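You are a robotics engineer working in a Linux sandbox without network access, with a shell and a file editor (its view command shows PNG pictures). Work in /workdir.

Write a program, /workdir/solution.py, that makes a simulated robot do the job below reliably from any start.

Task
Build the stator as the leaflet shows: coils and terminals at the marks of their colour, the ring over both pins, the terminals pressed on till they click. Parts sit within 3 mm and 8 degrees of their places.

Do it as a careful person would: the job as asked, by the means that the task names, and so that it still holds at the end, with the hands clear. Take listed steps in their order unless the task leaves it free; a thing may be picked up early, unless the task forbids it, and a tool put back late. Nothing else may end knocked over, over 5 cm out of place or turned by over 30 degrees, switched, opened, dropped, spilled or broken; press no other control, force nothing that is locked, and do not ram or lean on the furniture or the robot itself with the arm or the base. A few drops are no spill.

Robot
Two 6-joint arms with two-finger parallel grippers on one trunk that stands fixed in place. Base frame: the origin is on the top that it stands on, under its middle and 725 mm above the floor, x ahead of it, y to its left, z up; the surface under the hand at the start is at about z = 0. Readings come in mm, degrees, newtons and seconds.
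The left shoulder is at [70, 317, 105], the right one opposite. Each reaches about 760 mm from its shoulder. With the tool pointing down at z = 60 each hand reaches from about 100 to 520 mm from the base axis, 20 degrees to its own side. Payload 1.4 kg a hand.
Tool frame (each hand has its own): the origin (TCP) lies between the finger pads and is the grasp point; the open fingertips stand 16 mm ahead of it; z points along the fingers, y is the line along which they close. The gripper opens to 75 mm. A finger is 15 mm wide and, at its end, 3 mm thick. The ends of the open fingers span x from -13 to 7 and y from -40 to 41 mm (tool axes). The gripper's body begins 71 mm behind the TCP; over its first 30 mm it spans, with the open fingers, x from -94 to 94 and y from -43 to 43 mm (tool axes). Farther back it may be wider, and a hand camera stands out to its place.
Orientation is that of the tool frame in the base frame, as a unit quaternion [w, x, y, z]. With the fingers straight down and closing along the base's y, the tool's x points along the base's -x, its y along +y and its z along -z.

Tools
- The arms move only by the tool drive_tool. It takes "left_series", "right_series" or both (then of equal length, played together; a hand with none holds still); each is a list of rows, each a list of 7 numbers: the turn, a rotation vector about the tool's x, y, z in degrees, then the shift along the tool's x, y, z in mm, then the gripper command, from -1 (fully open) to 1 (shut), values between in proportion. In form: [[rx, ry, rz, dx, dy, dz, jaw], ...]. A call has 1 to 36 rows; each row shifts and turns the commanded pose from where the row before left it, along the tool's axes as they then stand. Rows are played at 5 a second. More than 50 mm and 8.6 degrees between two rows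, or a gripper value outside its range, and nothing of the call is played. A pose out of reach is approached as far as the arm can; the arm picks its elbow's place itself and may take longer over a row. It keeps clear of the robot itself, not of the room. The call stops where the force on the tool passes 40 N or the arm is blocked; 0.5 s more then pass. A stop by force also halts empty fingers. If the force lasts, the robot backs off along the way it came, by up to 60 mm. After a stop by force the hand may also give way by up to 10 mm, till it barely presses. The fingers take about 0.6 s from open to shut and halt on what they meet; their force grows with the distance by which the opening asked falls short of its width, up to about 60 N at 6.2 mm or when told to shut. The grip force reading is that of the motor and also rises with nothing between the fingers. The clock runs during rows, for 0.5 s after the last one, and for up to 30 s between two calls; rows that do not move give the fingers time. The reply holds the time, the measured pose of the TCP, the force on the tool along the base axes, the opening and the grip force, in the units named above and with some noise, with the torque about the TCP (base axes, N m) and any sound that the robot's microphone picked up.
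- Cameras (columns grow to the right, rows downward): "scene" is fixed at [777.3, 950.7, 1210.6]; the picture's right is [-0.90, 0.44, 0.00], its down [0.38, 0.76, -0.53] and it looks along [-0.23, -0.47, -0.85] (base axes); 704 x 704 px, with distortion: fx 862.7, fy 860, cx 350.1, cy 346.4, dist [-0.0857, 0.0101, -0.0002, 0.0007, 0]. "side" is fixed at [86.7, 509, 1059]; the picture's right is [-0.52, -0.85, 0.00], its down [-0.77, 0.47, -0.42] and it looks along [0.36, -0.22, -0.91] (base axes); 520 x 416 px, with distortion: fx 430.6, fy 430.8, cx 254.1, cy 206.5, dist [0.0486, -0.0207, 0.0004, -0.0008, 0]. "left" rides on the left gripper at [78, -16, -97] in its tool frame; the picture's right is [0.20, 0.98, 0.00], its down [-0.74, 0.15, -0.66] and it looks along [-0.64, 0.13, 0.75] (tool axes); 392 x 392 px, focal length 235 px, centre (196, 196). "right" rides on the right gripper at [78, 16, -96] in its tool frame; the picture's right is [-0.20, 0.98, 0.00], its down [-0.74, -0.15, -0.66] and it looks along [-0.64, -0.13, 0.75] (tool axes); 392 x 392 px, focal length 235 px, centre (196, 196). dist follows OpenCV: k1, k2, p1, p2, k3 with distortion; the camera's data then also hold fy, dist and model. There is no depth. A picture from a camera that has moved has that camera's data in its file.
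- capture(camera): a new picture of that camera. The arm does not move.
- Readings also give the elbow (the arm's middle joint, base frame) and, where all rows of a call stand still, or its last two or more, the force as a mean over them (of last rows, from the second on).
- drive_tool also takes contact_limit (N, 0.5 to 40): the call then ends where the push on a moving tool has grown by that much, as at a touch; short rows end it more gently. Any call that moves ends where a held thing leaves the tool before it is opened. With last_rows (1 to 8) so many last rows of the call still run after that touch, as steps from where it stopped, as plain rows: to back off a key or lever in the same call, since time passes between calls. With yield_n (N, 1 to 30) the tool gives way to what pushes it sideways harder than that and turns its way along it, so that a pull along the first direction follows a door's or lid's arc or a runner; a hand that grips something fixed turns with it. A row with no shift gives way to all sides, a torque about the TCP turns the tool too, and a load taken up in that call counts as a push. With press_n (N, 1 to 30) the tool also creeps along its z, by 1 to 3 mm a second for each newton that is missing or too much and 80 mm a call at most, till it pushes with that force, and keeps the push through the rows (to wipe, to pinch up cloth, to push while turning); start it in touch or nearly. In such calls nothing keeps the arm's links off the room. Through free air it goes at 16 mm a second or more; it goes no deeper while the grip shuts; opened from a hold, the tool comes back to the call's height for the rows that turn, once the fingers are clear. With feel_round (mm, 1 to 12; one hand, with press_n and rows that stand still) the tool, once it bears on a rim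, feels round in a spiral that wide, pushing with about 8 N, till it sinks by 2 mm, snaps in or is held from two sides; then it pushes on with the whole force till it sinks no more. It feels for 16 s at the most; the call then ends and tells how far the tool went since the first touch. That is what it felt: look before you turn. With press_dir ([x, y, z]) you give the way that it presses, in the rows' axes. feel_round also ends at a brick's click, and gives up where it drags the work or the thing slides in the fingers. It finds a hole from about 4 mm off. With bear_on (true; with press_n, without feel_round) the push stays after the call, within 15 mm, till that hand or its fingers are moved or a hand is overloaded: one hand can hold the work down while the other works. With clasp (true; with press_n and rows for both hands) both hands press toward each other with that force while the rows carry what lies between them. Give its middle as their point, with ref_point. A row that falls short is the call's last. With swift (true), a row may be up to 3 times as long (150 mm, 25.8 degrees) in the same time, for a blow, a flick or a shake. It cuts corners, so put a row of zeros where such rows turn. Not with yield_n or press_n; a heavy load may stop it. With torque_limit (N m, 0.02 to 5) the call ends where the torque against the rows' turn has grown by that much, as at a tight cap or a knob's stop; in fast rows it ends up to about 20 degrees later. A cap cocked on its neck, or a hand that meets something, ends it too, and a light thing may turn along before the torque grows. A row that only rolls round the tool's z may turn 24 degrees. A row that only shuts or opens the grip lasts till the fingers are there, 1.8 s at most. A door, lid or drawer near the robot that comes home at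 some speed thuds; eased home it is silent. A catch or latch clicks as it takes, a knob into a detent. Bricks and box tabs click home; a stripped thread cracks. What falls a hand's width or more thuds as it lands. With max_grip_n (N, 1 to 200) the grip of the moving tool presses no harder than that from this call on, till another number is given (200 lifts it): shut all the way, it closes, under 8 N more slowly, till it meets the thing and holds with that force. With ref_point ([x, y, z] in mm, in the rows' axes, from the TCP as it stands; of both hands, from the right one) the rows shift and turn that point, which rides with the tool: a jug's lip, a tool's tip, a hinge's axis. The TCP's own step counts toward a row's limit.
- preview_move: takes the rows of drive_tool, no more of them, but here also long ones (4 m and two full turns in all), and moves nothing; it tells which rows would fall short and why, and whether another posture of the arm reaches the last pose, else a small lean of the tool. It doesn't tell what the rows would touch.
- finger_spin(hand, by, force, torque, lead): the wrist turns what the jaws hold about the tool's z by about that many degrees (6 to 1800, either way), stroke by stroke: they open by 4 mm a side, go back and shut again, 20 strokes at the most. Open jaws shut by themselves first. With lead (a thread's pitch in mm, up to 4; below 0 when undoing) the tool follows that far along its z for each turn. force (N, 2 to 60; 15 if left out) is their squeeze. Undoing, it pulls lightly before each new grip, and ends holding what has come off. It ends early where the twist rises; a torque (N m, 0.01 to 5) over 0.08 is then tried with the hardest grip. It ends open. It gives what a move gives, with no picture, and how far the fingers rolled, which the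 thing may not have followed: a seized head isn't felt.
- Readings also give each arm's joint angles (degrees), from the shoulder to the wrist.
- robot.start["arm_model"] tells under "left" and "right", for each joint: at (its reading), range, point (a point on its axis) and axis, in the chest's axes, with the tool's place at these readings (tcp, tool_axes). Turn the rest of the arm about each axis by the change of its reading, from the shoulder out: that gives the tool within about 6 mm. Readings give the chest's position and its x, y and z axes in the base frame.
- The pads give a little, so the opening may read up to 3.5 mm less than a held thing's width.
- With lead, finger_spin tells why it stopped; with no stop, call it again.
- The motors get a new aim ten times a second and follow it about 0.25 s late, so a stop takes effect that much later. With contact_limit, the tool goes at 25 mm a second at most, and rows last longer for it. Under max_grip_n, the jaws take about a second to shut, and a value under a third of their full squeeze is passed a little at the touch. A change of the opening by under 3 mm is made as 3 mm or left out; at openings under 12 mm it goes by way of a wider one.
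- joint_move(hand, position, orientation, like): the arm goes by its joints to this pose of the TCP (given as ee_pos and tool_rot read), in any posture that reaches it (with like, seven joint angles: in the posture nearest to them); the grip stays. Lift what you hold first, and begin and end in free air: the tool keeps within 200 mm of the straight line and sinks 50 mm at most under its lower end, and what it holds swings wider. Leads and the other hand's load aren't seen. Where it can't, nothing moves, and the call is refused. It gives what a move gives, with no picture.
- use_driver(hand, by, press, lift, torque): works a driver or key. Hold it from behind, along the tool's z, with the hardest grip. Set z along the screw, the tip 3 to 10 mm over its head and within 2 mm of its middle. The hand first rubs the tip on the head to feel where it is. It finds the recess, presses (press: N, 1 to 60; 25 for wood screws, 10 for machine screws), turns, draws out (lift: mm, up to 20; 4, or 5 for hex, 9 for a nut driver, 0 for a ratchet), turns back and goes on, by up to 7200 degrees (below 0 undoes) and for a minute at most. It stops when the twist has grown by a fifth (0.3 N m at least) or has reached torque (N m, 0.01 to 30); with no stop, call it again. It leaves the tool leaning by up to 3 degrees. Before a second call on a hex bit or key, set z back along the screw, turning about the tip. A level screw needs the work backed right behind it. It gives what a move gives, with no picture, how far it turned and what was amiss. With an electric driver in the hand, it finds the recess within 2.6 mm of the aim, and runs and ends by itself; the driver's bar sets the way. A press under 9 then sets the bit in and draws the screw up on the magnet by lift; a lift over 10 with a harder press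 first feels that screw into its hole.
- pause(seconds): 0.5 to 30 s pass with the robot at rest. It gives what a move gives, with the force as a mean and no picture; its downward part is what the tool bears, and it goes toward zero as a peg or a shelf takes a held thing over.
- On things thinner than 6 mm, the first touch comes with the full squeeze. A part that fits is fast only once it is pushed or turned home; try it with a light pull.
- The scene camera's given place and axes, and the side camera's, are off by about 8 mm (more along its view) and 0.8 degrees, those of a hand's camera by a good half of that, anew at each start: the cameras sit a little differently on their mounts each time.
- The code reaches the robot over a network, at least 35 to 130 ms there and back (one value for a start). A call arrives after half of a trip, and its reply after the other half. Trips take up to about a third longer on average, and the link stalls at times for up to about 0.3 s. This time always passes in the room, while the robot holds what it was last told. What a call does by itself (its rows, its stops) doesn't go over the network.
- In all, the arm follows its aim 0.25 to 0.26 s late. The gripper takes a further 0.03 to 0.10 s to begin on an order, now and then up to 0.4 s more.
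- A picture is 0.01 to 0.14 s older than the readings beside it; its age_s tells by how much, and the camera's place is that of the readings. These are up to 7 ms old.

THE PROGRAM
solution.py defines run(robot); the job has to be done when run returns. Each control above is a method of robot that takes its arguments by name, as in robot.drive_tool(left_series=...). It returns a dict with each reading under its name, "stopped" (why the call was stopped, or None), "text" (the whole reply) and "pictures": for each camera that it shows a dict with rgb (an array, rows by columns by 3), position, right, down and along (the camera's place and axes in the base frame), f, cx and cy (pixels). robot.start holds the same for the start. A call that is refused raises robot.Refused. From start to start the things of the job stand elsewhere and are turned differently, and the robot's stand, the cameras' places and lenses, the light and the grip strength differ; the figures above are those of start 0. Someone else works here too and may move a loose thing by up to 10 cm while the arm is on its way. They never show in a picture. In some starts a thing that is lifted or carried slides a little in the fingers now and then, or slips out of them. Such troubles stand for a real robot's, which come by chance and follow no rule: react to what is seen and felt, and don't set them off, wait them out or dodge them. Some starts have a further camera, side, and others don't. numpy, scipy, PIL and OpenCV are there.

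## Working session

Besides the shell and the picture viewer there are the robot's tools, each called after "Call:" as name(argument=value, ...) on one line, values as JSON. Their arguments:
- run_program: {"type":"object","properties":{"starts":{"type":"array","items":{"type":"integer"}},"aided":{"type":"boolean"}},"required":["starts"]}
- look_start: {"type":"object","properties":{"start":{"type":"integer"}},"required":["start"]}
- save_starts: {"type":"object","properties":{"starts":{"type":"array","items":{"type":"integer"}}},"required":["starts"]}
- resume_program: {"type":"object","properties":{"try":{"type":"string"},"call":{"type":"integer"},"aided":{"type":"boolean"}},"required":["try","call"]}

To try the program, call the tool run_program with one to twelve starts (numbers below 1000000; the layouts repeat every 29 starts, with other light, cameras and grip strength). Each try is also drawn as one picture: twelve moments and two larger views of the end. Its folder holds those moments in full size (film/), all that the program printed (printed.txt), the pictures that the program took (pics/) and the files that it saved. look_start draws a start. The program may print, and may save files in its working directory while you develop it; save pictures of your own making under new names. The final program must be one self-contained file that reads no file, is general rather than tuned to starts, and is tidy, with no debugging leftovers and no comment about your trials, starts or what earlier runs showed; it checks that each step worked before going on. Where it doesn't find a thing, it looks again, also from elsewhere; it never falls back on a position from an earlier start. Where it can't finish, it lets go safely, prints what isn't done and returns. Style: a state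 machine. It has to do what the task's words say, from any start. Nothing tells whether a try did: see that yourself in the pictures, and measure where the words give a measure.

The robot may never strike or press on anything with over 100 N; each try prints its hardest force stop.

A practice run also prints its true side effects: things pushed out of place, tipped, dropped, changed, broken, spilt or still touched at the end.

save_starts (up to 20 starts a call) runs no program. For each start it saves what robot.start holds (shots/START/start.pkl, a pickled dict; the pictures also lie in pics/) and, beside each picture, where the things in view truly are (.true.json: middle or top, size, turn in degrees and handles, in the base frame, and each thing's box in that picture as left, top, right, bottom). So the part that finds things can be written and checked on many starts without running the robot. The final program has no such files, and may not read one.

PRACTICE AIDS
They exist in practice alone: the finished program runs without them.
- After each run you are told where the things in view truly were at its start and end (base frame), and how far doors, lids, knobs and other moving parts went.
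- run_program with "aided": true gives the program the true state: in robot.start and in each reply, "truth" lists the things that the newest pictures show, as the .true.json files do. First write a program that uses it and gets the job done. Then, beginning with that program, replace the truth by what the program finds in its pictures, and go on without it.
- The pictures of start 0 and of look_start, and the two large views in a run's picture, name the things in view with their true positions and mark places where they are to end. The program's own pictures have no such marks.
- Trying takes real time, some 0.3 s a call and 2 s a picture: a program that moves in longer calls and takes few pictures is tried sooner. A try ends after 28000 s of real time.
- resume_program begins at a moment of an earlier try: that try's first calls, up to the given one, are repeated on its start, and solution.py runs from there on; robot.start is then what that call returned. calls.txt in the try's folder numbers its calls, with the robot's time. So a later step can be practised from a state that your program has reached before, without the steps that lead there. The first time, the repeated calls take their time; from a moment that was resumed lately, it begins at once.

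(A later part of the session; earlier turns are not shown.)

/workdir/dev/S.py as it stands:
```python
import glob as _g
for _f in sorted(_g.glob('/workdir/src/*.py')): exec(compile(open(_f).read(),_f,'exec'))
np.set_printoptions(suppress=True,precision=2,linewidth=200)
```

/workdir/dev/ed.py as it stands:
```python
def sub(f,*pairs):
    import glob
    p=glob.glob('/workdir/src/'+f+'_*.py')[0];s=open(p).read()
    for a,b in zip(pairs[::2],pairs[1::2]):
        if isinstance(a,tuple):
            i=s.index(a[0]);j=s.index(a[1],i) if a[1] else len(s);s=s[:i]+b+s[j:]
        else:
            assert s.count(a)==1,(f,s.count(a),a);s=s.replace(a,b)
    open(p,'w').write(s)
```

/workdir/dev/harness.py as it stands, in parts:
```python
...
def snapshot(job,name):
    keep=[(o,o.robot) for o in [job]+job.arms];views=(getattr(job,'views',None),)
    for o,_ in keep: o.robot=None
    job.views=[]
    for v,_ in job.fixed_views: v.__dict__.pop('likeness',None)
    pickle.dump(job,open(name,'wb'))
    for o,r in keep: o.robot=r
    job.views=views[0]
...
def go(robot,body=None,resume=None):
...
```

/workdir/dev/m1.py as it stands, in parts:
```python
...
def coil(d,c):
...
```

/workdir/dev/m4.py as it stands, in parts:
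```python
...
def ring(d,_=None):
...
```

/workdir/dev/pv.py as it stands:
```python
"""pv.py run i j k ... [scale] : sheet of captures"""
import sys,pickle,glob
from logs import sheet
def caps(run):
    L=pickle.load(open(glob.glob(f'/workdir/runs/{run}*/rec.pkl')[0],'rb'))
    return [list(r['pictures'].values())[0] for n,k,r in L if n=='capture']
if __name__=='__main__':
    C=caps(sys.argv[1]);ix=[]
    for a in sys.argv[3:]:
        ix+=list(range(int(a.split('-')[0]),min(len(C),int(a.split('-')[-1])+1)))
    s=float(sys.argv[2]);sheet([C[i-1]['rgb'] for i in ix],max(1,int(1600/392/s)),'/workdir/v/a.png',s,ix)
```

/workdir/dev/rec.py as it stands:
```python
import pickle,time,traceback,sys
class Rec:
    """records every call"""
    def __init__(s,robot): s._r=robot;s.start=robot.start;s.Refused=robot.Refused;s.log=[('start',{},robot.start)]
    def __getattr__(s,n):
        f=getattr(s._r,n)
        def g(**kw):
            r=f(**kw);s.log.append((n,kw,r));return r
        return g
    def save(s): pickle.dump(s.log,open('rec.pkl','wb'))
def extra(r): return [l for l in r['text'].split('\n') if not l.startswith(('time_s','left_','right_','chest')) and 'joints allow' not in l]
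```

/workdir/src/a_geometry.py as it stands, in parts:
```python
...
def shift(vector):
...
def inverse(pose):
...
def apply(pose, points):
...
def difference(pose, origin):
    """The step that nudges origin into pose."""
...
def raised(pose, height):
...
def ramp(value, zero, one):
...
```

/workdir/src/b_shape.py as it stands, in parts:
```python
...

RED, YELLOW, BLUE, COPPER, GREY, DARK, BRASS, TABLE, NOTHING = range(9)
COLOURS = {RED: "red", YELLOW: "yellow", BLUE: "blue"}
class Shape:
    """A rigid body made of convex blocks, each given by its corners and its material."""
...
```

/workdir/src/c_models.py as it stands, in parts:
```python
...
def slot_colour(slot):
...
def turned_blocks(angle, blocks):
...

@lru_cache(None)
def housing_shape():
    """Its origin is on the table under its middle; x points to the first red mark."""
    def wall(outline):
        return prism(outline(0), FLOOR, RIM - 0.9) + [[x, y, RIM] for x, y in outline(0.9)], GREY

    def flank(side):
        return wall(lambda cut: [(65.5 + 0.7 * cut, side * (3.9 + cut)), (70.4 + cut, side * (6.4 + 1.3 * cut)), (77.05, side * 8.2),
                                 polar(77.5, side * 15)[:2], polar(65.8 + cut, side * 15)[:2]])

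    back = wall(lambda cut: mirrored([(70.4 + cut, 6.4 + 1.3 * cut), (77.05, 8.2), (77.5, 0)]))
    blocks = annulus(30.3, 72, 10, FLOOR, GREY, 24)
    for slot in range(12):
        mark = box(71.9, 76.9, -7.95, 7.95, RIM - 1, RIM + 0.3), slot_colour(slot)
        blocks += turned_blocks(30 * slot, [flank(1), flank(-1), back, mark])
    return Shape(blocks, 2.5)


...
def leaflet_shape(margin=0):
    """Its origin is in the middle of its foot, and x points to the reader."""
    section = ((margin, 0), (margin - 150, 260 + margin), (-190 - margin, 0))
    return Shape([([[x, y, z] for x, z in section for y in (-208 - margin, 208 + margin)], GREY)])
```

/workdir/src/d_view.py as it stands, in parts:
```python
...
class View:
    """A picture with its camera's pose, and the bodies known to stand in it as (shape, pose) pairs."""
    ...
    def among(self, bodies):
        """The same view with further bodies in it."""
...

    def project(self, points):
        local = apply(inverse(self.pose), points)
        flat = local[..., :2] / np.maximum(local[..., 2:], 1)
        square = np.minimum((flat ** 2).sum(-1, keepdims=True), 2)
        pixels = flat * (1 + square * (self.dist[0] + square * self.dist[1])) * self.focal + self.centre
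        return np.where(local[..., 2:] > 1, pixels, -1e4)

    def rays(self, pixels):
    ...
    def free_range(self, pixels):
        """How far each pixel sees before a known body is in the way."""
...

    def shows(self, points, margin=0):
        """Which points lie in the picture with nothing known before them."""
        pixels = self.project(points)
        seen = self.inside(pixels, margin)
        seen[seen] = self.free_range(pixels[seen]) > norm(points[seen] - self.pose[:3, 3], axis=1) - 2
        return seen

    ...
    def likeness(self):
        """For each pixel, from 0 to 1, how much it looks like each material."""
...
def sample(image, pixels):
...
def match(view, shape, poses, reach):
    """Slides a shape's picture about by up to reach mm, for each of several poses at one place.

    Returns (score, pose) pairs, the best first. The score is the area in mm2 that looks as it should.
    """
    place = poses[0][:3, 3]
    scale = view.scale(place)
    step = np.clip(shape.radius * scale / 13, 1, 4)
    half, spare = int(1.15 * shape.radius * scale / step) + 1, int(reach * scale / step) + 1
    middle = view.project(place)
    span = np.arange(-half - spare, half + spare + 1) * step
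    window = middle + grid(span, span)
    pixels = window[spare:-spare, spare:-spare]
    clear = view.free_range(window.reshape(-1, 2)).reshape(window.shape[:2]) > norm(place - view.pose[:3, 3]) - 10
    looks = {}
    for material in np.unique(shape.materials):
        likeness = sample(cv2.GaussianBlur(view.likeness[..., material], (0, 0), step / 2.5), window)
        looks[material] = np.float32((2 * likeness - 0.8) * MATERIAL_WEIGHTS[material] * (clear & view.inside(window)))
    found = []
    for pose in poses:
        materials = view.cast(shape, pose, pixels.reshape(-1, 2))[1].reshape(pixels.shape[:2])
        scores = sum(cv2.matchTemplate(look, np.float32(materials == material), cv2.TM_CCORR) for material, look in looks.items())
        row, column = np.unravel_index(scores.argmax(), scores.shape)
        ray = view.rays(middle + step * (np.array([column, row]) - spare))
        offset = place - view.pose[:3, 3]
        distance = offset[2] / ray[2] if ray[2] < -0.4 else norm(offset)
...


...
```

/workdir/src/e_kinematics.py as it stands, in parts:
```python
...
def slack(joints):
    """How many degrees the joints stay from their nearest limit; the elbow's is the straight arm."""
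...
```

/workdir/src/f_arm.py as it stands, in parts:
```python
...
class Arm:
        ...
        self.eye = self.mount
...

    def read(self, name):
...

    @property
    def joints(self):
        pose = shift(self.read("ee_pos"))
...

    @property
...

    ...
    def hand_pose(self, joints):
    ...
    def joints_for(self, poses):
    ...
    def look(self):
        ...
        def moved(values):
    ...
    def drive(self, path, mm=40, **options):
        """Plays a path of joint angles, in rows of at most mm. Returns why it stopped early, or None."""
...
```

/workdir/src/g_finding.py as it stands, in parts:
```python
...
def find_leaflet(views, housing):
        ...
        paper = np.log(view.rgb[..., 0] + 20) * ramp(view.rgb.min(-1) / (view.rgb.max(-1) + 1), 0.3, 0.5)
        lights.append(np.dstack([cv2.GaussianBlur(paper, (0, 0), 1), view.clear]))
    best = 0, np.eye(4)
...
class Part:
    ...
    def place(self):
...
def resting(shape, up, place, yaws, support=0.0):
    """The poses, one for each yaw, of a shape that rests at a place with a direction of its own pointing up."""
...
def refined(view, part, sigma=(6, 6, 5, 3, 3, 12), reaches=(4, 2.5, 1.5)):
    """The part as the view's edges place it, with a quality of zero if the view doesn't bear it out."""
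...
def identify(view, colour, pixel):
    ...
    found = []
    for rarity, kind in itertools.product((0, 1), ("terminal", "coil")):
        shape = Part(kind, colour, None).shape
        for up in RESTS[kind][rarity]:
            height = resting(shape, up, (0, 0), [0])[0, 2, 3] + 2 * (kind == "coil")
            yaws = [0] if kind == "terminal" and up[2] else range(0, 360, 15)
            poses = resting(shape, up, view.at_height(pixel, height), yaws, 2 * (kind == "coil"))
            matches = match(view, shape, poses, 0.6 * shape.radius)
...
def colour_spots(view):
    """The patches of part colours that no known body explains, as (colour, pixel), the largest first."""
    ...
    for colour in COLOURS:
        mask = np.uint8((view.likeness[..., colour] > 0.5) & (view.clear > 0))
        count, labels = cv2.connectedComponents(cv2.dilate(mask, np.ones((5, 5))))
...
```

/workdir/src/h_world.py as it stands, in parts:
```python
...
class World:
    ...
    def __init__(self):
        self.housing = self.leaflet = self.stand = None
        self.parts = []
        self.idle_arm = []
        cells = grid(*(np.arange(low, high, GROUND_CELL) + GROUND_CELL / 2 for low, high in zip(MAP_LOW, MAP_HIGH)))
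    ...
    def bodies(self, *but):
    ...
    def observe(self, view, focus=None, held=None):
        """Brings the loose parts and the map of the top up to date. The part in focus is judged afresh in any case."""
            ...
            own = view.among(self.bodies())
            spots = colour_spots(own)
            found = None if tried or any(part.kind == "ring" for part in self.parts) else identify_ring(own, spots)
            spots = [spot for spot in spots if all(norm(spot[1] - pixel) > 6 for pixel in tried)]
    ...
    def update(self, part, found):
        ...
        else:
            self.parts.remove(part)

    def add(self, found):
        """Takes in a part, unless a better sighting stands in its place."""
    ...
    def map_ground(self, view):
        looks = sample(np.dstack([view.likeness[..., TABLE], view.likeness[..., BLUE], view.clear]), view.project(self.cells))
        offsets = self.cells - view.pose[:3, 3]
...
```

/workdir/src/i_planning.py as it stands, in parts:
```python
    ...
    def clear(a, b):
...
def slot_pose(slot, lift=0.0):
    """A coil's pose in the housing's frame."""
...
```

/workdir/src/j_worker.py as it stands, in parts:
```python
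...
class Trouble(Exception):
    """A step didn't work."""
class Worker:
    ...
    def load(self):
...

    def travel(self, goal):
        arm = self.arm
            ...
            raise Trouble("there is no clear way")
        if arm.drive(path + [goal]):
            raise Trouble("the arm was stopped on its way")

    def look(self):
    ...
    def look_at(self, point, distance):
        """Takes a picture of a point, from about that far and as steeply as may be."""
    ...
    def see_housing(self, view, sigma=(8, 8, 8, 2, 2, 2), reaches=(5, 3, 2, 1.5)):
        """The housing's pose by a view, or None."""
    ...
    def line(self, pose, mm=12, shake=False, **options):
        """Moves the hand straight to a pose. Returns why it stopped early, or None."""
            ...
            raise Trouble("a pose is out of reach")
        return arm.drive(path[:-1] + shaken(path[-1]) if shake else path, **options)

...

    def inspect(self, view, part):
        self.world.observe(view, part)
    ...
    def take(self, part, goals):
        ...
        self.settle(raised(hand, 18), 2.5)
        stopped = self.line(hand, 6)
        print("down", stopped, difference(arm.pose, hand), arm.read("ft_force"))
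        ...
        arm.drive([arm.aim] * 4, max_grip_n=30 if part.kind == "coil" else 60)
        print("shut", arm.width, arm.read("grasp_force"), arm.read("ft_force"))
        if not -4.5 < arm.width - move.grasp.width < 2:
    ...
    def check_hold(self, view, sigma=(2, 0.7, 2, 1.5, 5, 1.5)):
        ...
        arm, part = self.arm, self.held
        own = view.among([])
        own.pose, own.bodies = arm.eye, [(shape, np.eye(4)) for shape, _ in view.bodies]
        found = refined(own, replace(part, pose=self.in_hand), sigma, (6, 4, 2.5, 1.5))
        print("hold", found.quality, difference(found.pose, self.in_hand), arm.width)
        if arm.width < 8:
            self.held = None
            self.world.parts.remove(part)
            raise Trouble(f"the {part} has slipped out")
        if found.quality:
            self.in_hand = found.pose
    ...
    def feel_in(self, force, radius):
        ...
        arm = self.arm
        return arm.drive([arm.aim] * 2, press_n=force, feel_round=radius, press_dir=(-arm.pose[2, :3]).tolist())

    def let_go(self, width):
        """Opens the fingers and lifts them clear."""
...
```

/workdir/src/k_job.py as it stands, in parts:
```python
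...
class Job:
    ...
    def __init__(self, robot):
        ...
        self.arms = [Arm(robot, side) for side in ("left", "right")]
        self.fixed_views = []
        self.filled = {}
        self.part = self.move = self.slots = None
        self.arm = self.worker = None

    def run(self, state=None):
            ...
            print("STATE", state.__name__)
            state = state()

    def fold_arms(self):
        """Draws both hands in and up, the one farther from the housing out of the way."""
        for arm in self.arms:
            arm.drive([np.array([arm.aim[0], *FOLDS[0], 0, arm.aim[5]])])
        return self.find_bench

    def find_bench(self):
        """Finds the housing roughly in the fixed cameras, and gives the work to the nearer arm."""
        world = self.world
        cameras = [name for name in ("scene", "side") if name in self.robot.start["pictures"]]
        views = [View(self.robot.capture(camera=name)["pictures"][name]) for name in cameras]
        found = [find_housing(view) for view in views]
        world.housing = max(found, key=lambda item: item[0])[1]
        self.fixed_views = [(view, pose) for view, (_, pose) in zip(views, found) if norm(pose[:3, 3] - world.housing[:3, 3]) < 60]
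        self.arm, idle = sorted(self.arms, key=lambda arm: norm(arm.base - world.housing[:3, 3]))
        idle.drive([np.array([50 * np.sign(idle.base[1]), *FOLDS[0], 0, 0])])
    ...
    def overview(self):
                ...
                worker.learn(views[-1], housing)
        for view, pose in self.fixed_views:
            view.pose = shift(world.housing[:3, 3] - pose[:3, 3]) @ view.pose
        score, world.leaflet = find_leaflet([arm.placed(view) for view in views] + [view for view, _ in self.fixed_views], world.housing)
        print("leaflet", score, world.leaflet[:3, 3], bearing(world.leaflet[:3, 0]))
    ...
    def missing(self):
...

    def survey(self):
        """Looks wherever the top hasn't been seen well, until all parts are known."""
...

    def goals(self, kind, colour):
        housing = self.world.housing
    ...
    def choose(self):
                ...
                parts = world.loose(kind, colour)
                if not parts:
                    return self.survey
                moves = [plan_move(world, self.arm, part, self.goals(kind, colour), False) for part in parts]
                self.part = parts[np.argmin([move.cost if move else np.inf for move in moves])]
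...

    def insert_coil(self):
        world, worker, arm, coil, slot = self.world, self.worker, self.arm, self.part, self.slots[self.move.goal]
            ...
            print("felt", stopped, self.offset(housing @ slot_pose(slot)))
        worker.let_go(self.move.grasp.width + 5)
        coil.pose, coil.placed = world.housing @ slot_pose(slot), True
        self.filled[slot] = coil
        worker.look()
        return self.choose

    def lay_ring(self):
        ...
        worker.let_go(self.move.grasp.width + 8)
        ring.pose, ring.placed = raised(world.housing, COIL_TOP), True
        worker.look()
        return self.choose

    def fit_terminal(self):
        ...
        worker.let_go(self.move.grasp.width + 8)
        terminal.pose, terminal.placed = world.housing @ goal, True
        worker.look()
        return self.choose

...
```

View /workdir/v/a.png

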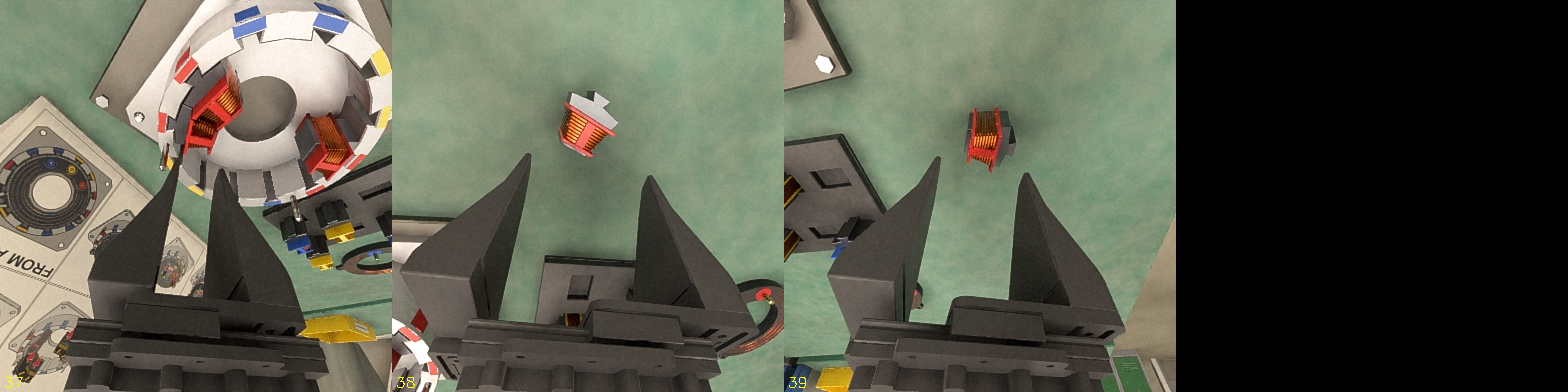

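```bash
cd /workdir/dev; python3 - <<'E'
from ed import sub
sub('d','''    def project(self, points):''','''    def moved(self, motion):
        view = self.among([])
        view.pose, view.bodies = motion @ self.pose, [(shape, motion @ pose) for shape, pose in self.bodies]
        return view

    def project(self, points):''',('    @property\n    def clear(self):','    def shows('),'''    def uncovered(self, materials=range(NOTHING)):
        """For each pixel, 1 where no known block of these materials lies in it or next to it, else 0."""
        covered = np.zeros(self.rgb.shape[:2], np.uint8)
        for shape, pose in self.bodies:
            for corners, material in shape.blocks:
                pixels = self.project(apply(pose, corners)) if material in materials else np.zeros((0, 2))
                pixels = pixels[pixels[:, 0] != -1e4].clip(-3000, 3000)
                if len(pixels) > 2:
                    cv2.fillConvexPoly(covered, cv2.convexHull(np.int32(pixels.round())), 1)
        return np.float32(1 - cv2.dilate(covered, np.ones((7, 7))))

''')
sub('b','''RED, YELLOW, BLUE, COPPER, GREY, DARK, BRASS, TABLE, NOTHING = range(9)''','''RED, YELLOW, BLUE, COPPER, GREY, DARK, BRASS, TABLE, NOTHING = range(9)''')
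sub('c','''(0, 0), 2.5)''' if False else '''RIM - 1, RIM + 0.3), slot_colour(slot)''','''RIM - 1, RIM + 0.3), slot_colour(slot)''',
'''(-208 - margin, 208 + margin)], GREY)])''','''(-208 - margin, 208 + margin)], DARK)])''',
'''@lru_cache(None)
def pins_shape():''','''@lru_cache(None)
def labels_shape():
    """The marks run on down the housing's outside."""
    return Shape([block for slot in range(12) for block in turned_blocks(30 * slot, [(box(76, 78.5, -9, 9, RIM - 19, RIM - 2), slot_colour(slot))])])


@lru_cache(None)
def pins_shape():''')
sub('g','view.clear]))','view.uncovered()]))','''    found = []
    for rarity, kind in''','''    found = []
    behind = view.pose[2, 3] + view.free_range(np.array([pixel]))[0] * view.rays(pixel)[2]
    supports = [0] if behind < 5 else [support for support in (10, FLOOR, RIM, COIL_TOP, RING_TOP) if abs(support - behind) < 30]
    for support, rarity, kind in''','itertools.product((0, 1), ("terminal", "coil")):','itertools.product(supports, (0, 1), ("terminal", "coil")):',
('            height = resting(shape, up, (0, 0)','            yaws ='),'''            lift = support or 2 * (kind == "coil")
            height = resting(shape, up, (0, 0), [0], lift)[0, 2, 3]
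''','yaws, 2 * (kind == "coil"))','yaws, lift)',
'''        mask = np.uint8((view.likeness[..., colour] > 0.5) & (view.clear > 0))''','''        mask = np.uint8((view.likeness[..., colour] > 0.5) * view.uncovered((colour, COPPER, DARK, BRASS)))''')
sub('h','view.clear])','view.uncovered()])','''            spots = colour_spots(own)
''','''            spots = colour_spots(own.among([(labels_shape(), self.housing)]))
''','''        else:
            self.parts.remove(part)
''','''        else:
            self.lose(part)

    def lose(self, part):
        self.parts.remove(part)
        self.lost.append(part.place)
''','''        self.parts = []
''','''        self.parts, self.lost = [], []
''')
sub('j','''        if arm.drive(path + [goal]):
            raise Trouble("the arm was stopped on its way")
''','''        if self.drive(path + [goal]):
            raise Trouble("the arm was stopped on its way")
''','''    def travel(self, goal):''','''    def drive(self, path, **options):
        stopped = self.arm.drive(path, **options)
        if stopped:
            print("STOPPED", stopped[:110], self.arm.read("ft_force"))
        if self.held and (self.arm.width < 8 or "left the tool" in (stopped or "")):
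            part, self.held = self.held, None
            part.pose = self.arm.pose @ self.in_hand
            self.world.lose(part)
            raise Trouble(f"the {part} has slipped out")
        return stopped

    def travel(self, goal):''','return arm.drive(path[:-1] + shaken','return self.drive(path[:-1] + shaken',
'return arm.drive([arm.aim] * 2, press_n','return self.drive([arm.aim] * 2, press_n',
'''    def inspect(''','''    def lower(self, pose):
        """Lowers the hand to a pose, and makes up for what it falls short."""
        aim = pose
        for _ in range(3):
            if self.line(aim, 6):
                raise Trouble("the hand was stopped")
            gap = difference(pose, self.arm.pose)[:3]
            print("  lower", -gap, self.arm.read("ft_force"))
            if norm(gap * [0.6, 0.6, 1]) < 1.1:
                break
            aim = shift(gap) @ aim

    def inspect(''',('''        stopped = self.line(hand, 6)''','''        print("shut"'''),'''        self.lower(hand)
        arm.jaw = 1.0
        arm.drive([arm.aim] * 4)
''',('''        own = view.among([])
        own.pose''','        print("hold"'),'''        found = refined(view.moved(inverse(view.hand)), replace(part, pose=self.in_hand), sigma, (6, 4, 2.5, 1.5))
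''',('''        if arm.width < 8:
            self.held = None''','        if found.quality'),'')
sub('k','''            state = state()
''','''            try:
                state = state()
            except Trouble as trouble:
                print("TROUBLE", trouble)
                self.troubles += 1
                state = self.recover if self.troubles < 8 else None

    def recover(self):
        """Lifts the hand clear, and frees it of what it holds."""
        worker, arm = self.worker, self.arm
        if arm.pose[2, 3] < 150:
            worker.line(raised(arm.pose, 30))
        if worker.held:
            return None
        return self.choose
''','''        self.filled = {}
''','''        self.filled = {}
        self.troubles = 0
''',('    def survey(self):','    def goals('),'''    def hints(self):
        """For each cell of the bench, how likely a missing part is there."""
        world = self.world

        def near(place, radius):
            return np.exp(-(norm(world.cells[..., :2] - place[:2], axis=-1) / radius) ** 2)

        hints = 0.02 * near(world.housing[:3, 3], 500) + sum(0.1 * near(place, 110) for place in world.lost)
        for name, pose in self.cameras.items():
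            view = View(self.robot.capture(camera=name)["pictures"][name], pose, world.bodies() + [(labels_shape(), world.housing)])
            tints = view.likeness[..., :3].sum(-1) * view.uncovered()
            specks = tints * (cv2.dilate(cv2.blur(tints, (41, 41)), np.ones((41, 41))) < 0.4)
            hints += sample(cv2.GaussianBlur(specks, (0, 0), 3), view.project(world.cells + 15 * Z))
        return hints * ramp(norm(world.cells - self.arm.base, axis=-1), 900, 600) * ramp(norm(world.cells - world.housing[:3, 3], axis=-1), 800, 500)

    def survey(self):
        """Looks wherever the top hasn't been seen well lately, until all parts are known."""
        world = self.world
        hints = self.hints()
        for _ in range(20):
            if not self.missing():
                break
            wanted = cv2.GaussianBlur(hints * ramp(world.detail, 0.8, 0.55), (0, 0), 7)
            point = world.cells.reshape(-1, 3)[wanted.argmax()]
            hints *= 1 - 0.9 * np.exp(-(norm(world.cells - point, axis=-1) / 110) ** 2)
            try:
                world.observe(self.worker.look_at(point, 240))
            except Trouble as trouble:
                print(trouble)
            print("survey", point, len(world.parts))
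        world.lost = []
        if self.missing():
            raise Trouble("not all parts are found")
        return self.choose

    def search(self):
        self.world.detail[:] = 0
        return self.survey

''','''                if not parts:
                    return self.survey
''','''                if not parts or world.lost and self.missing():
                    return self.search
''','''        self.fixed_views = [(view, pose) for view, (_, pose) in zip(views, found) if norm(pose[:3, 3] - world.housing[:3, 3]) < 60]
''','''        self.fixed_views = [(name, view, pose) for name, view, (_, pose) in zip(cameras, views, found) if norm(pose[:3, 3] - world.housing[:3, 3]) < 60]
''','''        for view, pose in self.fixed_views:
            view.pose = shift(world.housing[:3, 3] - pose[:3, 3]) @ view.pose
''','''        for name, view, pose in self.fixed_views:
            self.cameras[name] = view.pose = shift(world.housing[:3, 3] - pose[:3, 3]) @ view.pose
''','[view for view, _ in self.fixed_views]','[view for _, view, _ in self.fixed_views]','''        self.fixed_views = []
''','''        self.fixed_views, self.cameras = [], {}
''','''        worker.let_go(self.move.grasp.width + 5)
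        coil.pose, coil.placed = world.housing @ slot_pose(slot), True
        self.filled[slot] = coil
        worker.look()
''','''        worker.let_go(self.move.grasp.width + 5)
        self.measure(worker.look(), coil, slot_pose(slot), (0, 4, 9, 16, 24, 30))
        coil.pose, coil.placed = world.housing @ slot_pose(slot), True
        self.filled[slot] = coil
''','''        ring.pose, ring.placed = raised(world.housing, COIL_TOP), True
        worker.look()
''','''        self.measure(worker.look(), ring, shift(COIL_TOP * Z), (0, 4, 9, 14))
        ring.pose, ring.placed = raised(world.housing, COIL_TOP), True
''','''        terminal.pose, terminal.placed = world.housing @ goal, True
        worker.look()
''','''        self.measure(worker.look(), terminal, goal, (0, 4, 9, 14))
        terminal.pose, terminal.placed = world.housing @ goal, True
''','''    def insert_coil(self):''','''    def measure(self, view, part, goal, lifts):
        """How far a part lies from its goal, which is given in the housing's frame; None if the view doesn't show it there."""
        world = self.world
        housing = self.worker.see_housing(view, (4, 4, 4, 1, 1, 1))
        if housing is None:
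            raise Trouble("the housing can't be made out")
        own = view.moved(world.housing @ inverse(housing)).among(world.bodies(part))
        fits = [refined(own, replace(part, pose=raised(world.housing @ goal, lift)), (0.5, 0.5, 5, 2, 2, 2), (3, 2, 1.5)) for lift in lifts]
        best = max(fits, key=lambda fit: fit.quality)
        offset = difference(inverse(world.housing @ goal) @ best.pose, np.eye(4))
        print("MEASURE", part, offset, np.array([fit.quality for fit in fits]))
        return offset if best.quality else None

    def insert_coil(self):''')
E
sed -i 's/for v,_ in job.fixed_views/for _,v,_ in job.fixed_views/' harness.py; grep -n "clear\b" ../src/*.py | grep view
```

```text
../src/d_view.py:217:    clear = view.free_range(window.reshape(-1, 2)).reshape(window.shape[:2]) > norm(place - view.pose[:3, 3]) - 10
../src/d_view.py:221:        looks[material] = np.float32((2 * likeness - 0.8) * MATERIAL_WEIGHTS[material] * (clear & view.inside(window)))
```

Call:
run_program(starts=[0])

```text
start 0: the program ran to its end; ended at 387 s after 206 calls; force stops 0; side effects: sg coil9 is still touched; picture: runs/015_start0/film.png
truly, at the start (base frame, mm): red coil middle [561.0, 357.0, 31.0], turned -138.0 degrees; red coil middle [329.0, 60.0, 26.0], turned 68.0 degrees; yellow coil middle [508.0, 310.0, 31.0], turned -138.0 degrees; yellow coil middle [236.0, 152.0, 26.0], turned -135.0 degrees; blue coil middle [527.0, 394.0, 31.0], turned -138.0 degrees; blue coil middle [235.0, -16.0, 26.0], turned -165.0 degrees; red coil middle [103.0, 109.0, 31.0], turned -136.0 degrees; red coil middle [356.0, 447.0, 26.0], turned 112.0 degrees; yellow coil middle [137.0, 73.0, 31.0], turned -136.0 degrees; yellow coil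 middle [594.0, 319.0, 31.0], turned -138.0 degrees; blue coil middle [188.0, 121.0, 31.0], turned -136.0 degrees; blue coil middle [542.0, 273.0, 31.0], turned -138.0 degrees; connection ring middle [679.0, 470.0, 13.0], turned -90.0 degrees; red terminal middle [186.0, -57.0, 8.0], turned -178.0 degrees; yellow terminal middle [108.0, -88.0, 8.0], turned -98.0 degrees; blue terminal middle [341.0, -110.0, 8.0], turned -56.0 degrees
truly, at the end (base frame, mm): red coil middle [405.0, 236.0, 46.0], turned 44.0 degrees; yellow coil middle [331.0, 236.0, 46.0], turned 135.0 degrees; blue coil middle [527.0, 394.0, 31.0], turned -138.0 degrees; blue coil middle [235.0, -16.0, 26.0], turned -165.0 degrees; red coil middle [331.0, 161.0, 46.0], turned -136.0 degrees; red coil middle [381.0, 249.0, 46.0], turned 73.0 degrees; yellow coil middle [405.0, 161.0, 46.0], turned -45.0 degrees; yellow coil middle [592.0, 320.0, 57.0], turned -138.0 degrees; blue coil middle [188.0, 121.0, 31.0], turned -136.0 degrees; blue coil middle [542.0, 273.0, 31.0], turned -138.0 degrees; connection ring middle [679.0, 470.0, 13.0], turned -90.0 degrees; red terminal middle [186.0, -57.0, 8.0], turned -178.0 degrees; yellow terminal middle [108.0, -88.0, 8.0], turned -98.0 degrees; blue terminal middle [341.0, -110.0, 8.0], turned -56.0 degrees; coil holder middle [536.0, 335.0, 6.0], turned -138.0 degrees; cable gland middle [152.0, -443.0, 19.0], turned -162.0 degrees
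```

```bash
cd /workdir; grep -e MEASURE -e TROUBLE -e STOPPED -e felt -e survey -e Error runs/015_start0/log.txt | cut -c1-170; tail -3 runs/015_start0/log.txt
```

```text
[29 56s p14] STATE survey
[33 74s p17] survey [116.  68.   0.] 15
[35 78s p18] survey [ 100. -100.    0.] 15
[37 80s p19] survey [260. -28.   0.] 16
[55 111s p25] MEASURE red coil [ 0.   0.3 -0.8 -0.8 -0.4 -1.6] [130.1 131.4  33.7  15.7   0.    0. ]
[77 148s p31] MEASURE red coil [-0.4  0.1  0.6 -0.1 -0.  -1.1] [ 98.9 100.8  46.8  22.    0.    0. ]
[98 182s p37] MEASURE red coil [-0.1  0.1 -0.4 -0.5  0.1 -0.4] [115.9  83.3  25.    0.    0.    0. ]
[113 213s p41] STOPPED stopped in row 6 (left hand): the force on the tool changed by as much as was asked; the commanded pose now li [ 1.2 -0.1  1.3]
[139 258s p47] MEASURE red coil [-0.1  0.2 -0.5  1.   0.5 -0.3] [101.2 100.8  23.3   0.    0.    0. ]
[155 283s p52] MEASURE yellow coil [-0.3  0.2 -0.5 -0.1 -0.   0.5] [61.2 60.8 19.7  0.   0.   0. ]
[173 313s p57] STOPPED stopped in row 5 (left hand): the force on the tool changed by as much as was asked; the commanded pose now li [ 0.7 -0.4  0.5]
[174 332s p57] felt None [ 0.2 -0.7 -0.7 -0.1  0.5 -0.3]
[177 336s p58] MEASURE yellow coil [-0.  -0.1 -1.4 -0.9 -0.   0.2] [27.6 16.9 12.4  0.   0.   0. ]
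[198 373s p63] MEASURE yellow coil [-0.1 -0.   0.   0.5 -0.2  0.1] [72.9 61.3 13.4  0.   0.   0. ]
[205 386s p64] TROUBLE a pose is out of reach
[205 386s p64] TROUBLE a pose is out of reach
[205 386s p64] STATE recover
[206 387s p64] end real 289 cpu 74
```

```bash
cd /workdir/dev; python3 - <<'E'
from ed import sub
sub('j','''    def settle(''','''    def lift(self, height):
        """Raises the hand straight up, as far as the arm allows."""
        arm = self.arm
        path = arm.joints_for(np.array([raised(arm.hand_pose(arm.aim), step) for step in np.linspace(0, height, int(height / 8) + 2)[1:]]))
        self.drive(list(itertools.takewhile(lambda joints: slack(joints) > -1, path)) or [arm.aim])

    def settle(''','self.line(raised(hand, HOVER + 10), 8)','self.lift(HOVER + 8)','self.line(raised(arm.hand_pose(arm.aim), HOVER), 8)','self.lift(HOVER)')
sub('k','worker.line(raised(arm.pose, 30))','worker.lift(30)')
E
ls ../runs/015_start0/ | grep snap_19; cat > ../solution.py <<'E'
import sys;sys.path.insert(0,'/workdir/dev')
from harness import *
def run(robot): go(robot,resume=('015',198,'choose'))
E
```

```text
snap_198_choose.pkl
snap_198_fetch.pkl
```

Call:
resume_program(try="015_start0", call=198)

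```text
start 0: the program ran to its end; ended at 891 s after 316 calls; force stops 0; side effects: none; picture: runs/016_start0/film.png
truly, at the start (base frame, mm): red coil middle [561.0, 357.0, 31.0], turned -138.0 degrees; red coil middle [329.0, 60.0, 26.0], turned 68.0 degrees; yellow coil middle [508.0, 310.0, 31.0], turned -138.0 degrees; yellow coil middle [236.0, 152.0, 26.0], turned -135.0 degrees; blue coil middle [527.0, 394.0, 31.0], turned -138.0 degrees; blue coil middle [235.0, -16.0, 26.0], turned -165.0 degrees; red coil middle [103.0, 109.0, 31.0], turned -136.0 degrees; red coil middle [356.0, 447.0, 26.0], turned 112.0 degrees; yellow coil middle [137.0, 73.0, 31.0], turned -136.0 degrees; yellow coil middle [594.0, 319.0, 31.0], turned -138.0 degrees; blue coil middle [188.0, 121.0, 31.0], turned -136.0 degrees; blue coil middle [542.0, 273.0, 31.0], turned -138.0 degrees; connection ring middle [679.0, 470.0, 13.0], turned -90.0 degrees; red terminal middle [186.0, -57.0, 8.0], turned -178.0 degrees; yellow terminal middle [108.0, -88.0, 8.0], turned -98.0 degrees; blue terminal middle [341.0, -110.0, 8.0], turned -56.0 degrees
truly, at the end (base frame, mm): red coil middle [354.0, 147.0, 46.0], turned -106.0 degrees; red coil middle [405.0, 236.0, 46.0], turned 43.0 degrees; yellow coil middle [381.0, 147.0, 46.0], turned -75.0 degrees; yellow coil middle [331.0, 236.0, 46.0], turned 135.0 degrees; blue coil middle [419.0, 184.0, 46.0], turned -15.0 degrees; blue coil middle [317.0, 184.0, 46.0], turned -165.0 degrees; red coil middle [331.0, 161.0, 46.0], turned -136.0 degrees; red coil middle [381.0, 249.0, 46.0], turned 74.0 degrees; yellow coil middle [405.0, 161.0, 46.0], turned -45.0 degrees; yellow coil middle [355.0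, 249.0, 46.0], turned 105.0 degrees; blue coil middle [317.0, 212.0, 46.0], turned 165.0 degrees; blue coil middle [419.0, 211.0, 46.0], turned 15.0 degrees; connection ring middle [372.0, 203.0, 84.0], turned -135.0 degrees; red terminal middle [350.0, 438.0, 8.0], turned 14.0 degrees; yellow terminal middle [331.0, 234.0, 99.0], turned -123.0 degrees; blue terminal middle [341.0, -110.0, 8.0], turned -56.0 degrees
```

```bash
cd /workdir; grep -e MEASURE -e TROUBLE -e STOPPED -e felt -e survey -e Error runs/016_start0/log.txt | cut -c1-170; tail -3 runs/016_start0/log.txt
```

```text
[209 393s p3] STOPPED stopped in row 6 (left hand): the force on the tool changed by as much as was asked; the commanded pose now li [1.7 0.4 0.9]
[233 438s p9] MEASURE yellow coil [-0.  -0.2  0.5  0.2  0.4 -0.4] [80.3 67.1 38.5  0.   0.   0. ]
[252 470s p13] STOPPED stopped in row 8 (left hand): the force on the tool changed by as much as was asked; the commanded pose now li [ 0.2  0.2 -1.9]
[255 473s p14] MEASURE blue coil [-0.2  0.2 -0.2 -0.6  0.6  0.1] [51.6 51.  12.3  0.   0.   0. ]
[279 514s p20] MEASURE blue coil [-0.3  0.1  1.1  0.6  0.5  0.6] [57.5 58.  14.5  0.   0.   0. ]
[299 555s p25] MEASURE blue coil [-0.   0.3  4.9 -1.  -1.2  0.4] [31.4 32.2 33.6  0.   0.   0. ]
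[311 577s p28] STOPPED stopped in row 7 (left hand): the force on the tool changed by as much as was asked; the commanded pose now li [-0.9 -0.6 -0.2]
[337 623s p34] MEASURE blue coil [-0.1  0.2  3.9 -2.4  0.   0.8] [51.  57.8 34.   0.   0.   0. ]
[354 652s p39] STOPPED stopped in row 7 (left hand): the force on the tool changed by as much as was asked; the commanded pose now li [0.1 0.5 1. ]
[380 691s p46] MEASURE ring [ 0.3 -0.1  0.4  0.   0.2  0.3] [450.2 179.   47.1  50.1]
[416 755s p57] STOPPED stopped in row 5 (left hand): the force on the tool changed by as much as was asked; the commanded pose now li [0.5 1.7 0.7]
[434 784s p62] STOPPED stopped in row 6 (left hand): the force on the tool changed by as much as was asked; the commanded pose now li [ 1.5 -0.8  0.5]
[436 791s p63] STOPPED stopped in row 2 (left hand): it sank and bears again, or is held from two sides; the commanded pose is now th [-0.4  0.2 -1.1]
[436 791s p63] felt stopped in row 2 (left hand): it sank and bears again, or is held from two sides; the commanded pose is now the measured one [-1.2  0.7  3.1 -1.8 -0.2
[440 794s p65] MEASURE yellow terminal [-0.1  0.4  0.5  0.2  0.5 -0.1] [33.1 19.7  0.   0. ]
[510 884s p82] TROUBLE there is no way to take the red terminal
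[511 886s p82] TROUBLE there is no way to take the red terminal
[512 888s p82] TROUBLE there is no way to take the red terminal
[513 890s p82] TROUBLE there is no way to take the red terminal
[514 891s p82] TROUBLE there is no way to take the red terminal
[514 891s p82] TROUBLE there is no way to take the red terminal
[514 891s p82] TROUBLE there is no way to take the red terminal
[514 891s p82] TROUBLE there is no way to take the red terminal
[514 891s p82] STATE fetch
[514 891s p82] TROUBLE there is no way to take the red terminal
[514 891s p82] end real 360 cpu 58
```

```bash
cd /workdir; sed -n '/^\[356/,$p' runs/016_start0/log.txt | grep -v -e settle -e STATE -e ' hold' | cut -c1-250 | head -75; cd dev; rm ../v/a.png; python3 pv.py 016 1 25 34 43 45 46 56 58 61 63 64 65 81
```

```text
(no output)
```

View /workdir/v/a.png

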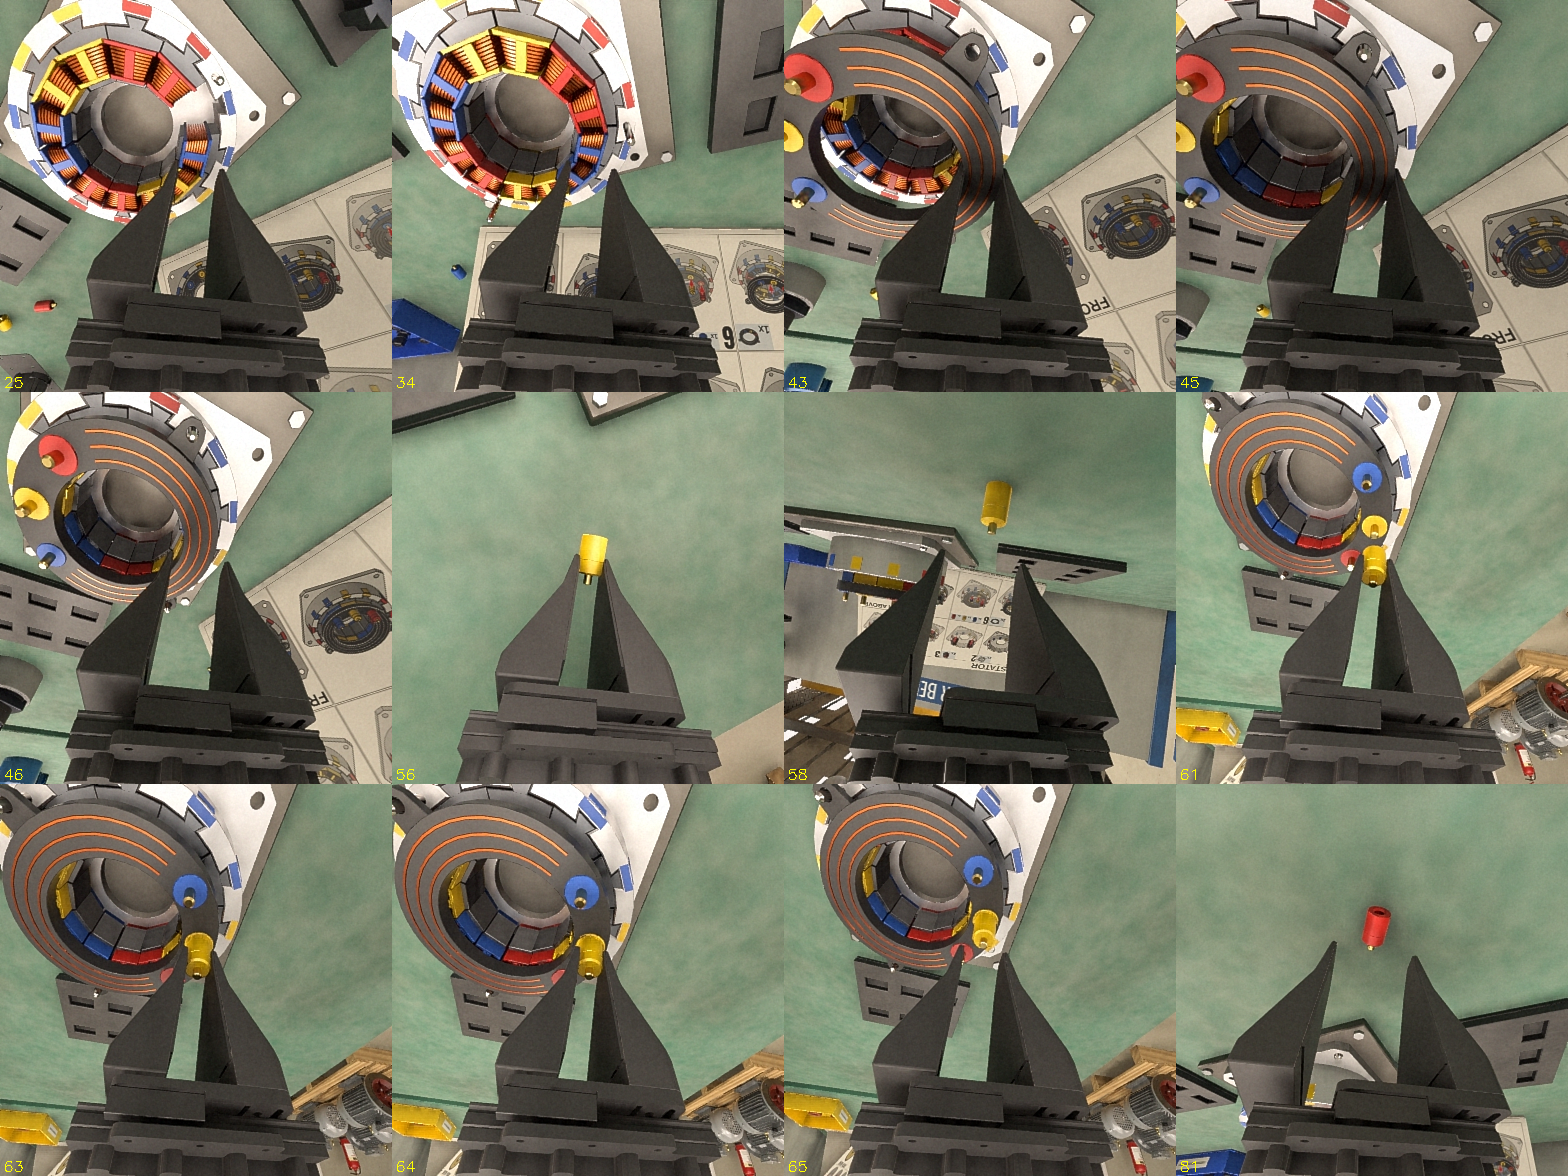

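```bash
cd /workdir; awk -F'[][ ]' '$2>=362 && $2<=510' runs/016_start0/log.txt | grep -v -e settle -e STATE -e ' hold' -e lower| cut -c1-200 | head -60; cd dev; python3 - <<'E'
import pickle
from rec import extra
L=pickle.load(open('/workdir/runs/016_start0/rec.pkl','rb'))
for i,(n,k,r) in enumerate(L):
    if n=='drive_tool' and (432<=i+198<=438 or any('sound' in l or 'click' in l or 'heard' in l for l in extra(r))): print(i+198,extra(r),r.get('left_mean force'))
E
```

```text
[364 666s p41] shut 21.20 60.2 [-0.3 -0.2  0.6]
[366 668s p42] in hand [-2.2  0.1 -0.5  0.1  0.1 -1.8]
[368 671s p43] housing [-0.   0.2  0.3 -0.1 -0.1 -0.1]
[372 679s p44] housing [ 0.2 -0.2  0.3 -0.2 -0.3 -0.2]
[376 688s p44] in None [-0.1 -0.3  2.2 -0.3  0.1 -0. ] [0.2 0.7 0.1]
[380 691s p46] MEASURE ring [ 0.3 -0.1  0.4  0.   0.2  0.3] [450.2 179.   47.1  50.1]
[382 696s p47] take yellow terminal [104.3 -89.2  10.8] [ 1.   0.  -0.1] 84.34 74.34 grasp 6 None 7.64 [  0.   36.4  20.7 -44.8   6.2   1.1]
[384 701s p48] take yellow terminal [103.4 -97.4  12.2] [ 1. -0.  0.] 91.04 66.63 grasp 15 None 11.28 [ -2.2 -18.    4.8  44.2  -5.7   0.3]
[386 704s p49] take yellow terminal [103.  -88.7  12. ] [ 1.  -0.  -0.1] 75.49 79.73 grasp 6 None 7.50 [  0.9  18.1  -3.3 -42.2   6.1  -0.4]
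[388 707s p50] take yellow terminal [102.7 -96.2  13. ] [1. 0. 0.] 67.75 79.78 grasp 15 None 11.28 [ -1.6 -17.1   4.1  42.4  -6.   -0.1]
[390 710s p51] take yellow terminal [102.  -94.4  12.6] [1. 0. 0.] 77.99 67.04 grasp 15 None 9.75 [-0.6  2.2 -0.3 -1.9  0.3 -0.2]
[394 717s p51] shut 14.00 59.6 [-0.9 -0.8  0.3]
[396 719s p52] in hand [-2.5  0.3  0.5  0.1 -2.   0.3]
[400 728s p53] set down None [-1.3 -0.2 -1.6 -0.1 -0.2  0.2] [-0.5 -0.2  3.5]
[404 732s p54] take yellow terminal [345.4 443.7   7.5] [ 1. -0. -0.] 92.40 85.96 grasp 9 None 7.57 [  -3.5   15.     1.1    9.5  -53.6 -171.3]
[406 739s p55] take yellow terminal [345.3 443.4   7.3] [ 1. -0. -0.] 93.02 77.94 grasp 9 None 5.89 [-0.2 -0.3 -0.2  0.2  0.   0.7]
[410 746s p55] shut 13.60 60.4 [0.5 1.3 1.2]
[412 747s p56] in hand [0. 0. 0. 0. 0. 0.]
[416 755s p57] STOPPED stopped in row 5 (left hand): the force on the tool changed by as much as was asked; the commanded pose now li [0.5 1.7 0.7]
[416 755s p57] set down stopped in row 5 (left hand): the force on the tool changed by as much as was asked; the commanded pose now lies on the row's line, as far along as the tool got [ 0.5  1.3  5.2
[420 760s p58] take yellow terminal [348.3 436.9  12.3] [ 0. -0.  1.] -0.75 72.74 grasp 0 0 0.54 [ 4.7 -6.5 -5.5 38.4 21.7 -0.7]
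[422 762s p59] take yellow terminal [346.4 440.5  13.6] [ 0. -0.  1.] 7.13 65.63 grasp 0 0 -1.00 [-1.9  3.4  1.2  0.9 -0.1 -2.1]
[425 768s p59] shut 13.60 60.1 [ 0.8 -0.2  1.9]
[427 770s p60] in hand [-0.3  0.  -0.8 -1.   4.2  0.1]
[429 774s p61] housing [ 0.7 -1.  -0.4 -0.   0.1 -0.3]
[432 779s p62] housing [ 0.6 -0.4 -0.3 -0.2  0.1 -0.2]
[434 784s p62] STOPPED stopped in row 6 (left hand): the force on the tool changed by as much as was asked; the commanded pose now li [ 1.5 -0.8  0.5]
[434 784s p62] in stopped in row 6 ( [-0.  -0.7  4.1 -0.1  0.1  0. ] [ 1.5 -0.8  0.5] : [[1.0, 0.0, 0.0], [0.0, 1.0, 0.0], [0.0, 0.0, 1.0]]
[436 791s p63] STOPPED stopped in row 2 (left hand): it sank and bears again, or is held from two sides; the commanded pose is now th [-0.4  0.2 -1.1]
[436 791s p63] felt stopped in row 2 (left hand): it sank and bears again, or is held from two sides; the commanded pose is now the measured one [-1.2  0.7  3.1 -1.8 -0.2  0. ] : [[1.0, 0.0, 0.0], [0.
[440 794s p65] MEASURE yellow terminal [-0.1  0.4  0.5  0.2  0.5 -0.1] [33.1 19.7  0.   0. ]
[440 794s p65] take red terminal [184.9 -58.1   6.9] [ 1. -0. -0.] -60.02 108.93 grasp 15 None 11.28 [-141.9 -293.3  -91.8    1.3    5.9  -42.9]
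[442 798s p66] take red terminal [185.1 -56.9   5.3] [ 1. -0.  0.] -133.60 102.50 grasp 15 None 9.74 [-0.   1.1 -1.6  0.  -1.  -0.2]
[448 808s p66] shut 14.00 59.8 [ 0.8 -0.8  3.3]
[450 810s p67] in hand [ 0.7  0.7  0.6 -0.   0.5  0.9]
[454 818s p68] set down None [-0.   0.2 -4.2 -0.2 -0.3 -0. ] [ 0.7 -0.8  2.4]
[458 823s p69] take red terminal [347.7 437.7   4.2] [ 1. -0. -0.] -83.11 93.38 grasp 15 None 11.24 [ 0.2  2.9  0.2  0.5  0.  -0.1]
[460 825s p70] take red terminal [347.6 438.    3. ] [ 1.  0. -0.] -70.09 93.35 grasp 15 None 9.74 [ 0.   0.1 -1.2  0.7  0.3 -0.6]
[465 833s p70] shut 14.00 60.4 [-0.4 -1.   3.6]
[467 835s p71] in hand [-1.3  0.5 -0.5  0.1 -1.4 -0.4]
[471 839s p72] set down None [ 0.8 -0.8 -2.7 -0.1 -0.4  0.4] [-0.3  0.3  1.6]
[475 843s p73] take red terminal [348.2 437.2   4.2] [ 1. -0.  0.] 102.97 93.48 grasp 15 None 11.24 [ 1.1  0.4  1.9 -2.3 -0.3  2.2]
[477 845s p74] take red terminal [347.9 437.1   2.8] [1. 0. 0.] 46.94 89.99 grasp 15 None 9.74 [-0.2 -0.1 -1.4  0.2  0.3  0.3]
[482 853s p74] shut 13.60 60.2 [-0.5 -0.2  3.6]
[484 855s p75] in hand [-0.7  0.7  1.2  0.   0.8  0.9]
[488 859s p76] set down None [ 0.5 -0.2 -4.1  0.3 -0.4  0.1] [ 0.2 -1.2  2.2]
[492 864s p77] take red terminal [348.6 437.    2.6] [ 1. -0.  0.] 175.42 93.91 grasp 15 None 11.24 [ 1.6  0.2 -1.3  0.8 -0.  -0.9]
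[494 865s p78] take red terminal [348.8 437.    4.2] [1. 0. 0.] 81.48 91.39 grasp 15 None 9.74 [ 0.3  0.1  1.6 -0.7  0.3  0.5]
[498 872s p78] shut 13.60 59.5 [-0.2 -0.2  1.8]
[500 874s p79] in hand [-1.2  0.6  1.7  0.   1.3  0.2]
[504 878s p80] set down None [ 1.6  0.5 -2.9  0.4 -0.4 -0. ] [-0.1 -0.7  0.6]
[508 883s p81] take red terminal [349.1 438.3   2.7] [ 1. -0.  0.] 157.29 99.01 grasp 15 None 11.24 [ 2.1  0.8 -1.8  1.  -0.2 -0.9]
[510 884s p82] TROUBLE there is no way to take the red terminal
433 [] None
434 ["stopped in row 6 (left hand): the force on the tool changed by as much as was asked; the commanded pose now lies on the row's line, as far along as the tool got"] None
436 ['the left tool went since the first touch: [-1.9, 0.4, -0.6]', 'heard: snap', 'stopped in row 2 (left hand): it sank and bears again, or is held from two sides; the commanded pose is now the measured one'] [-0.22, 1.11, 10.31]
438 [] [-0.37, 0.1, 0.38]
```

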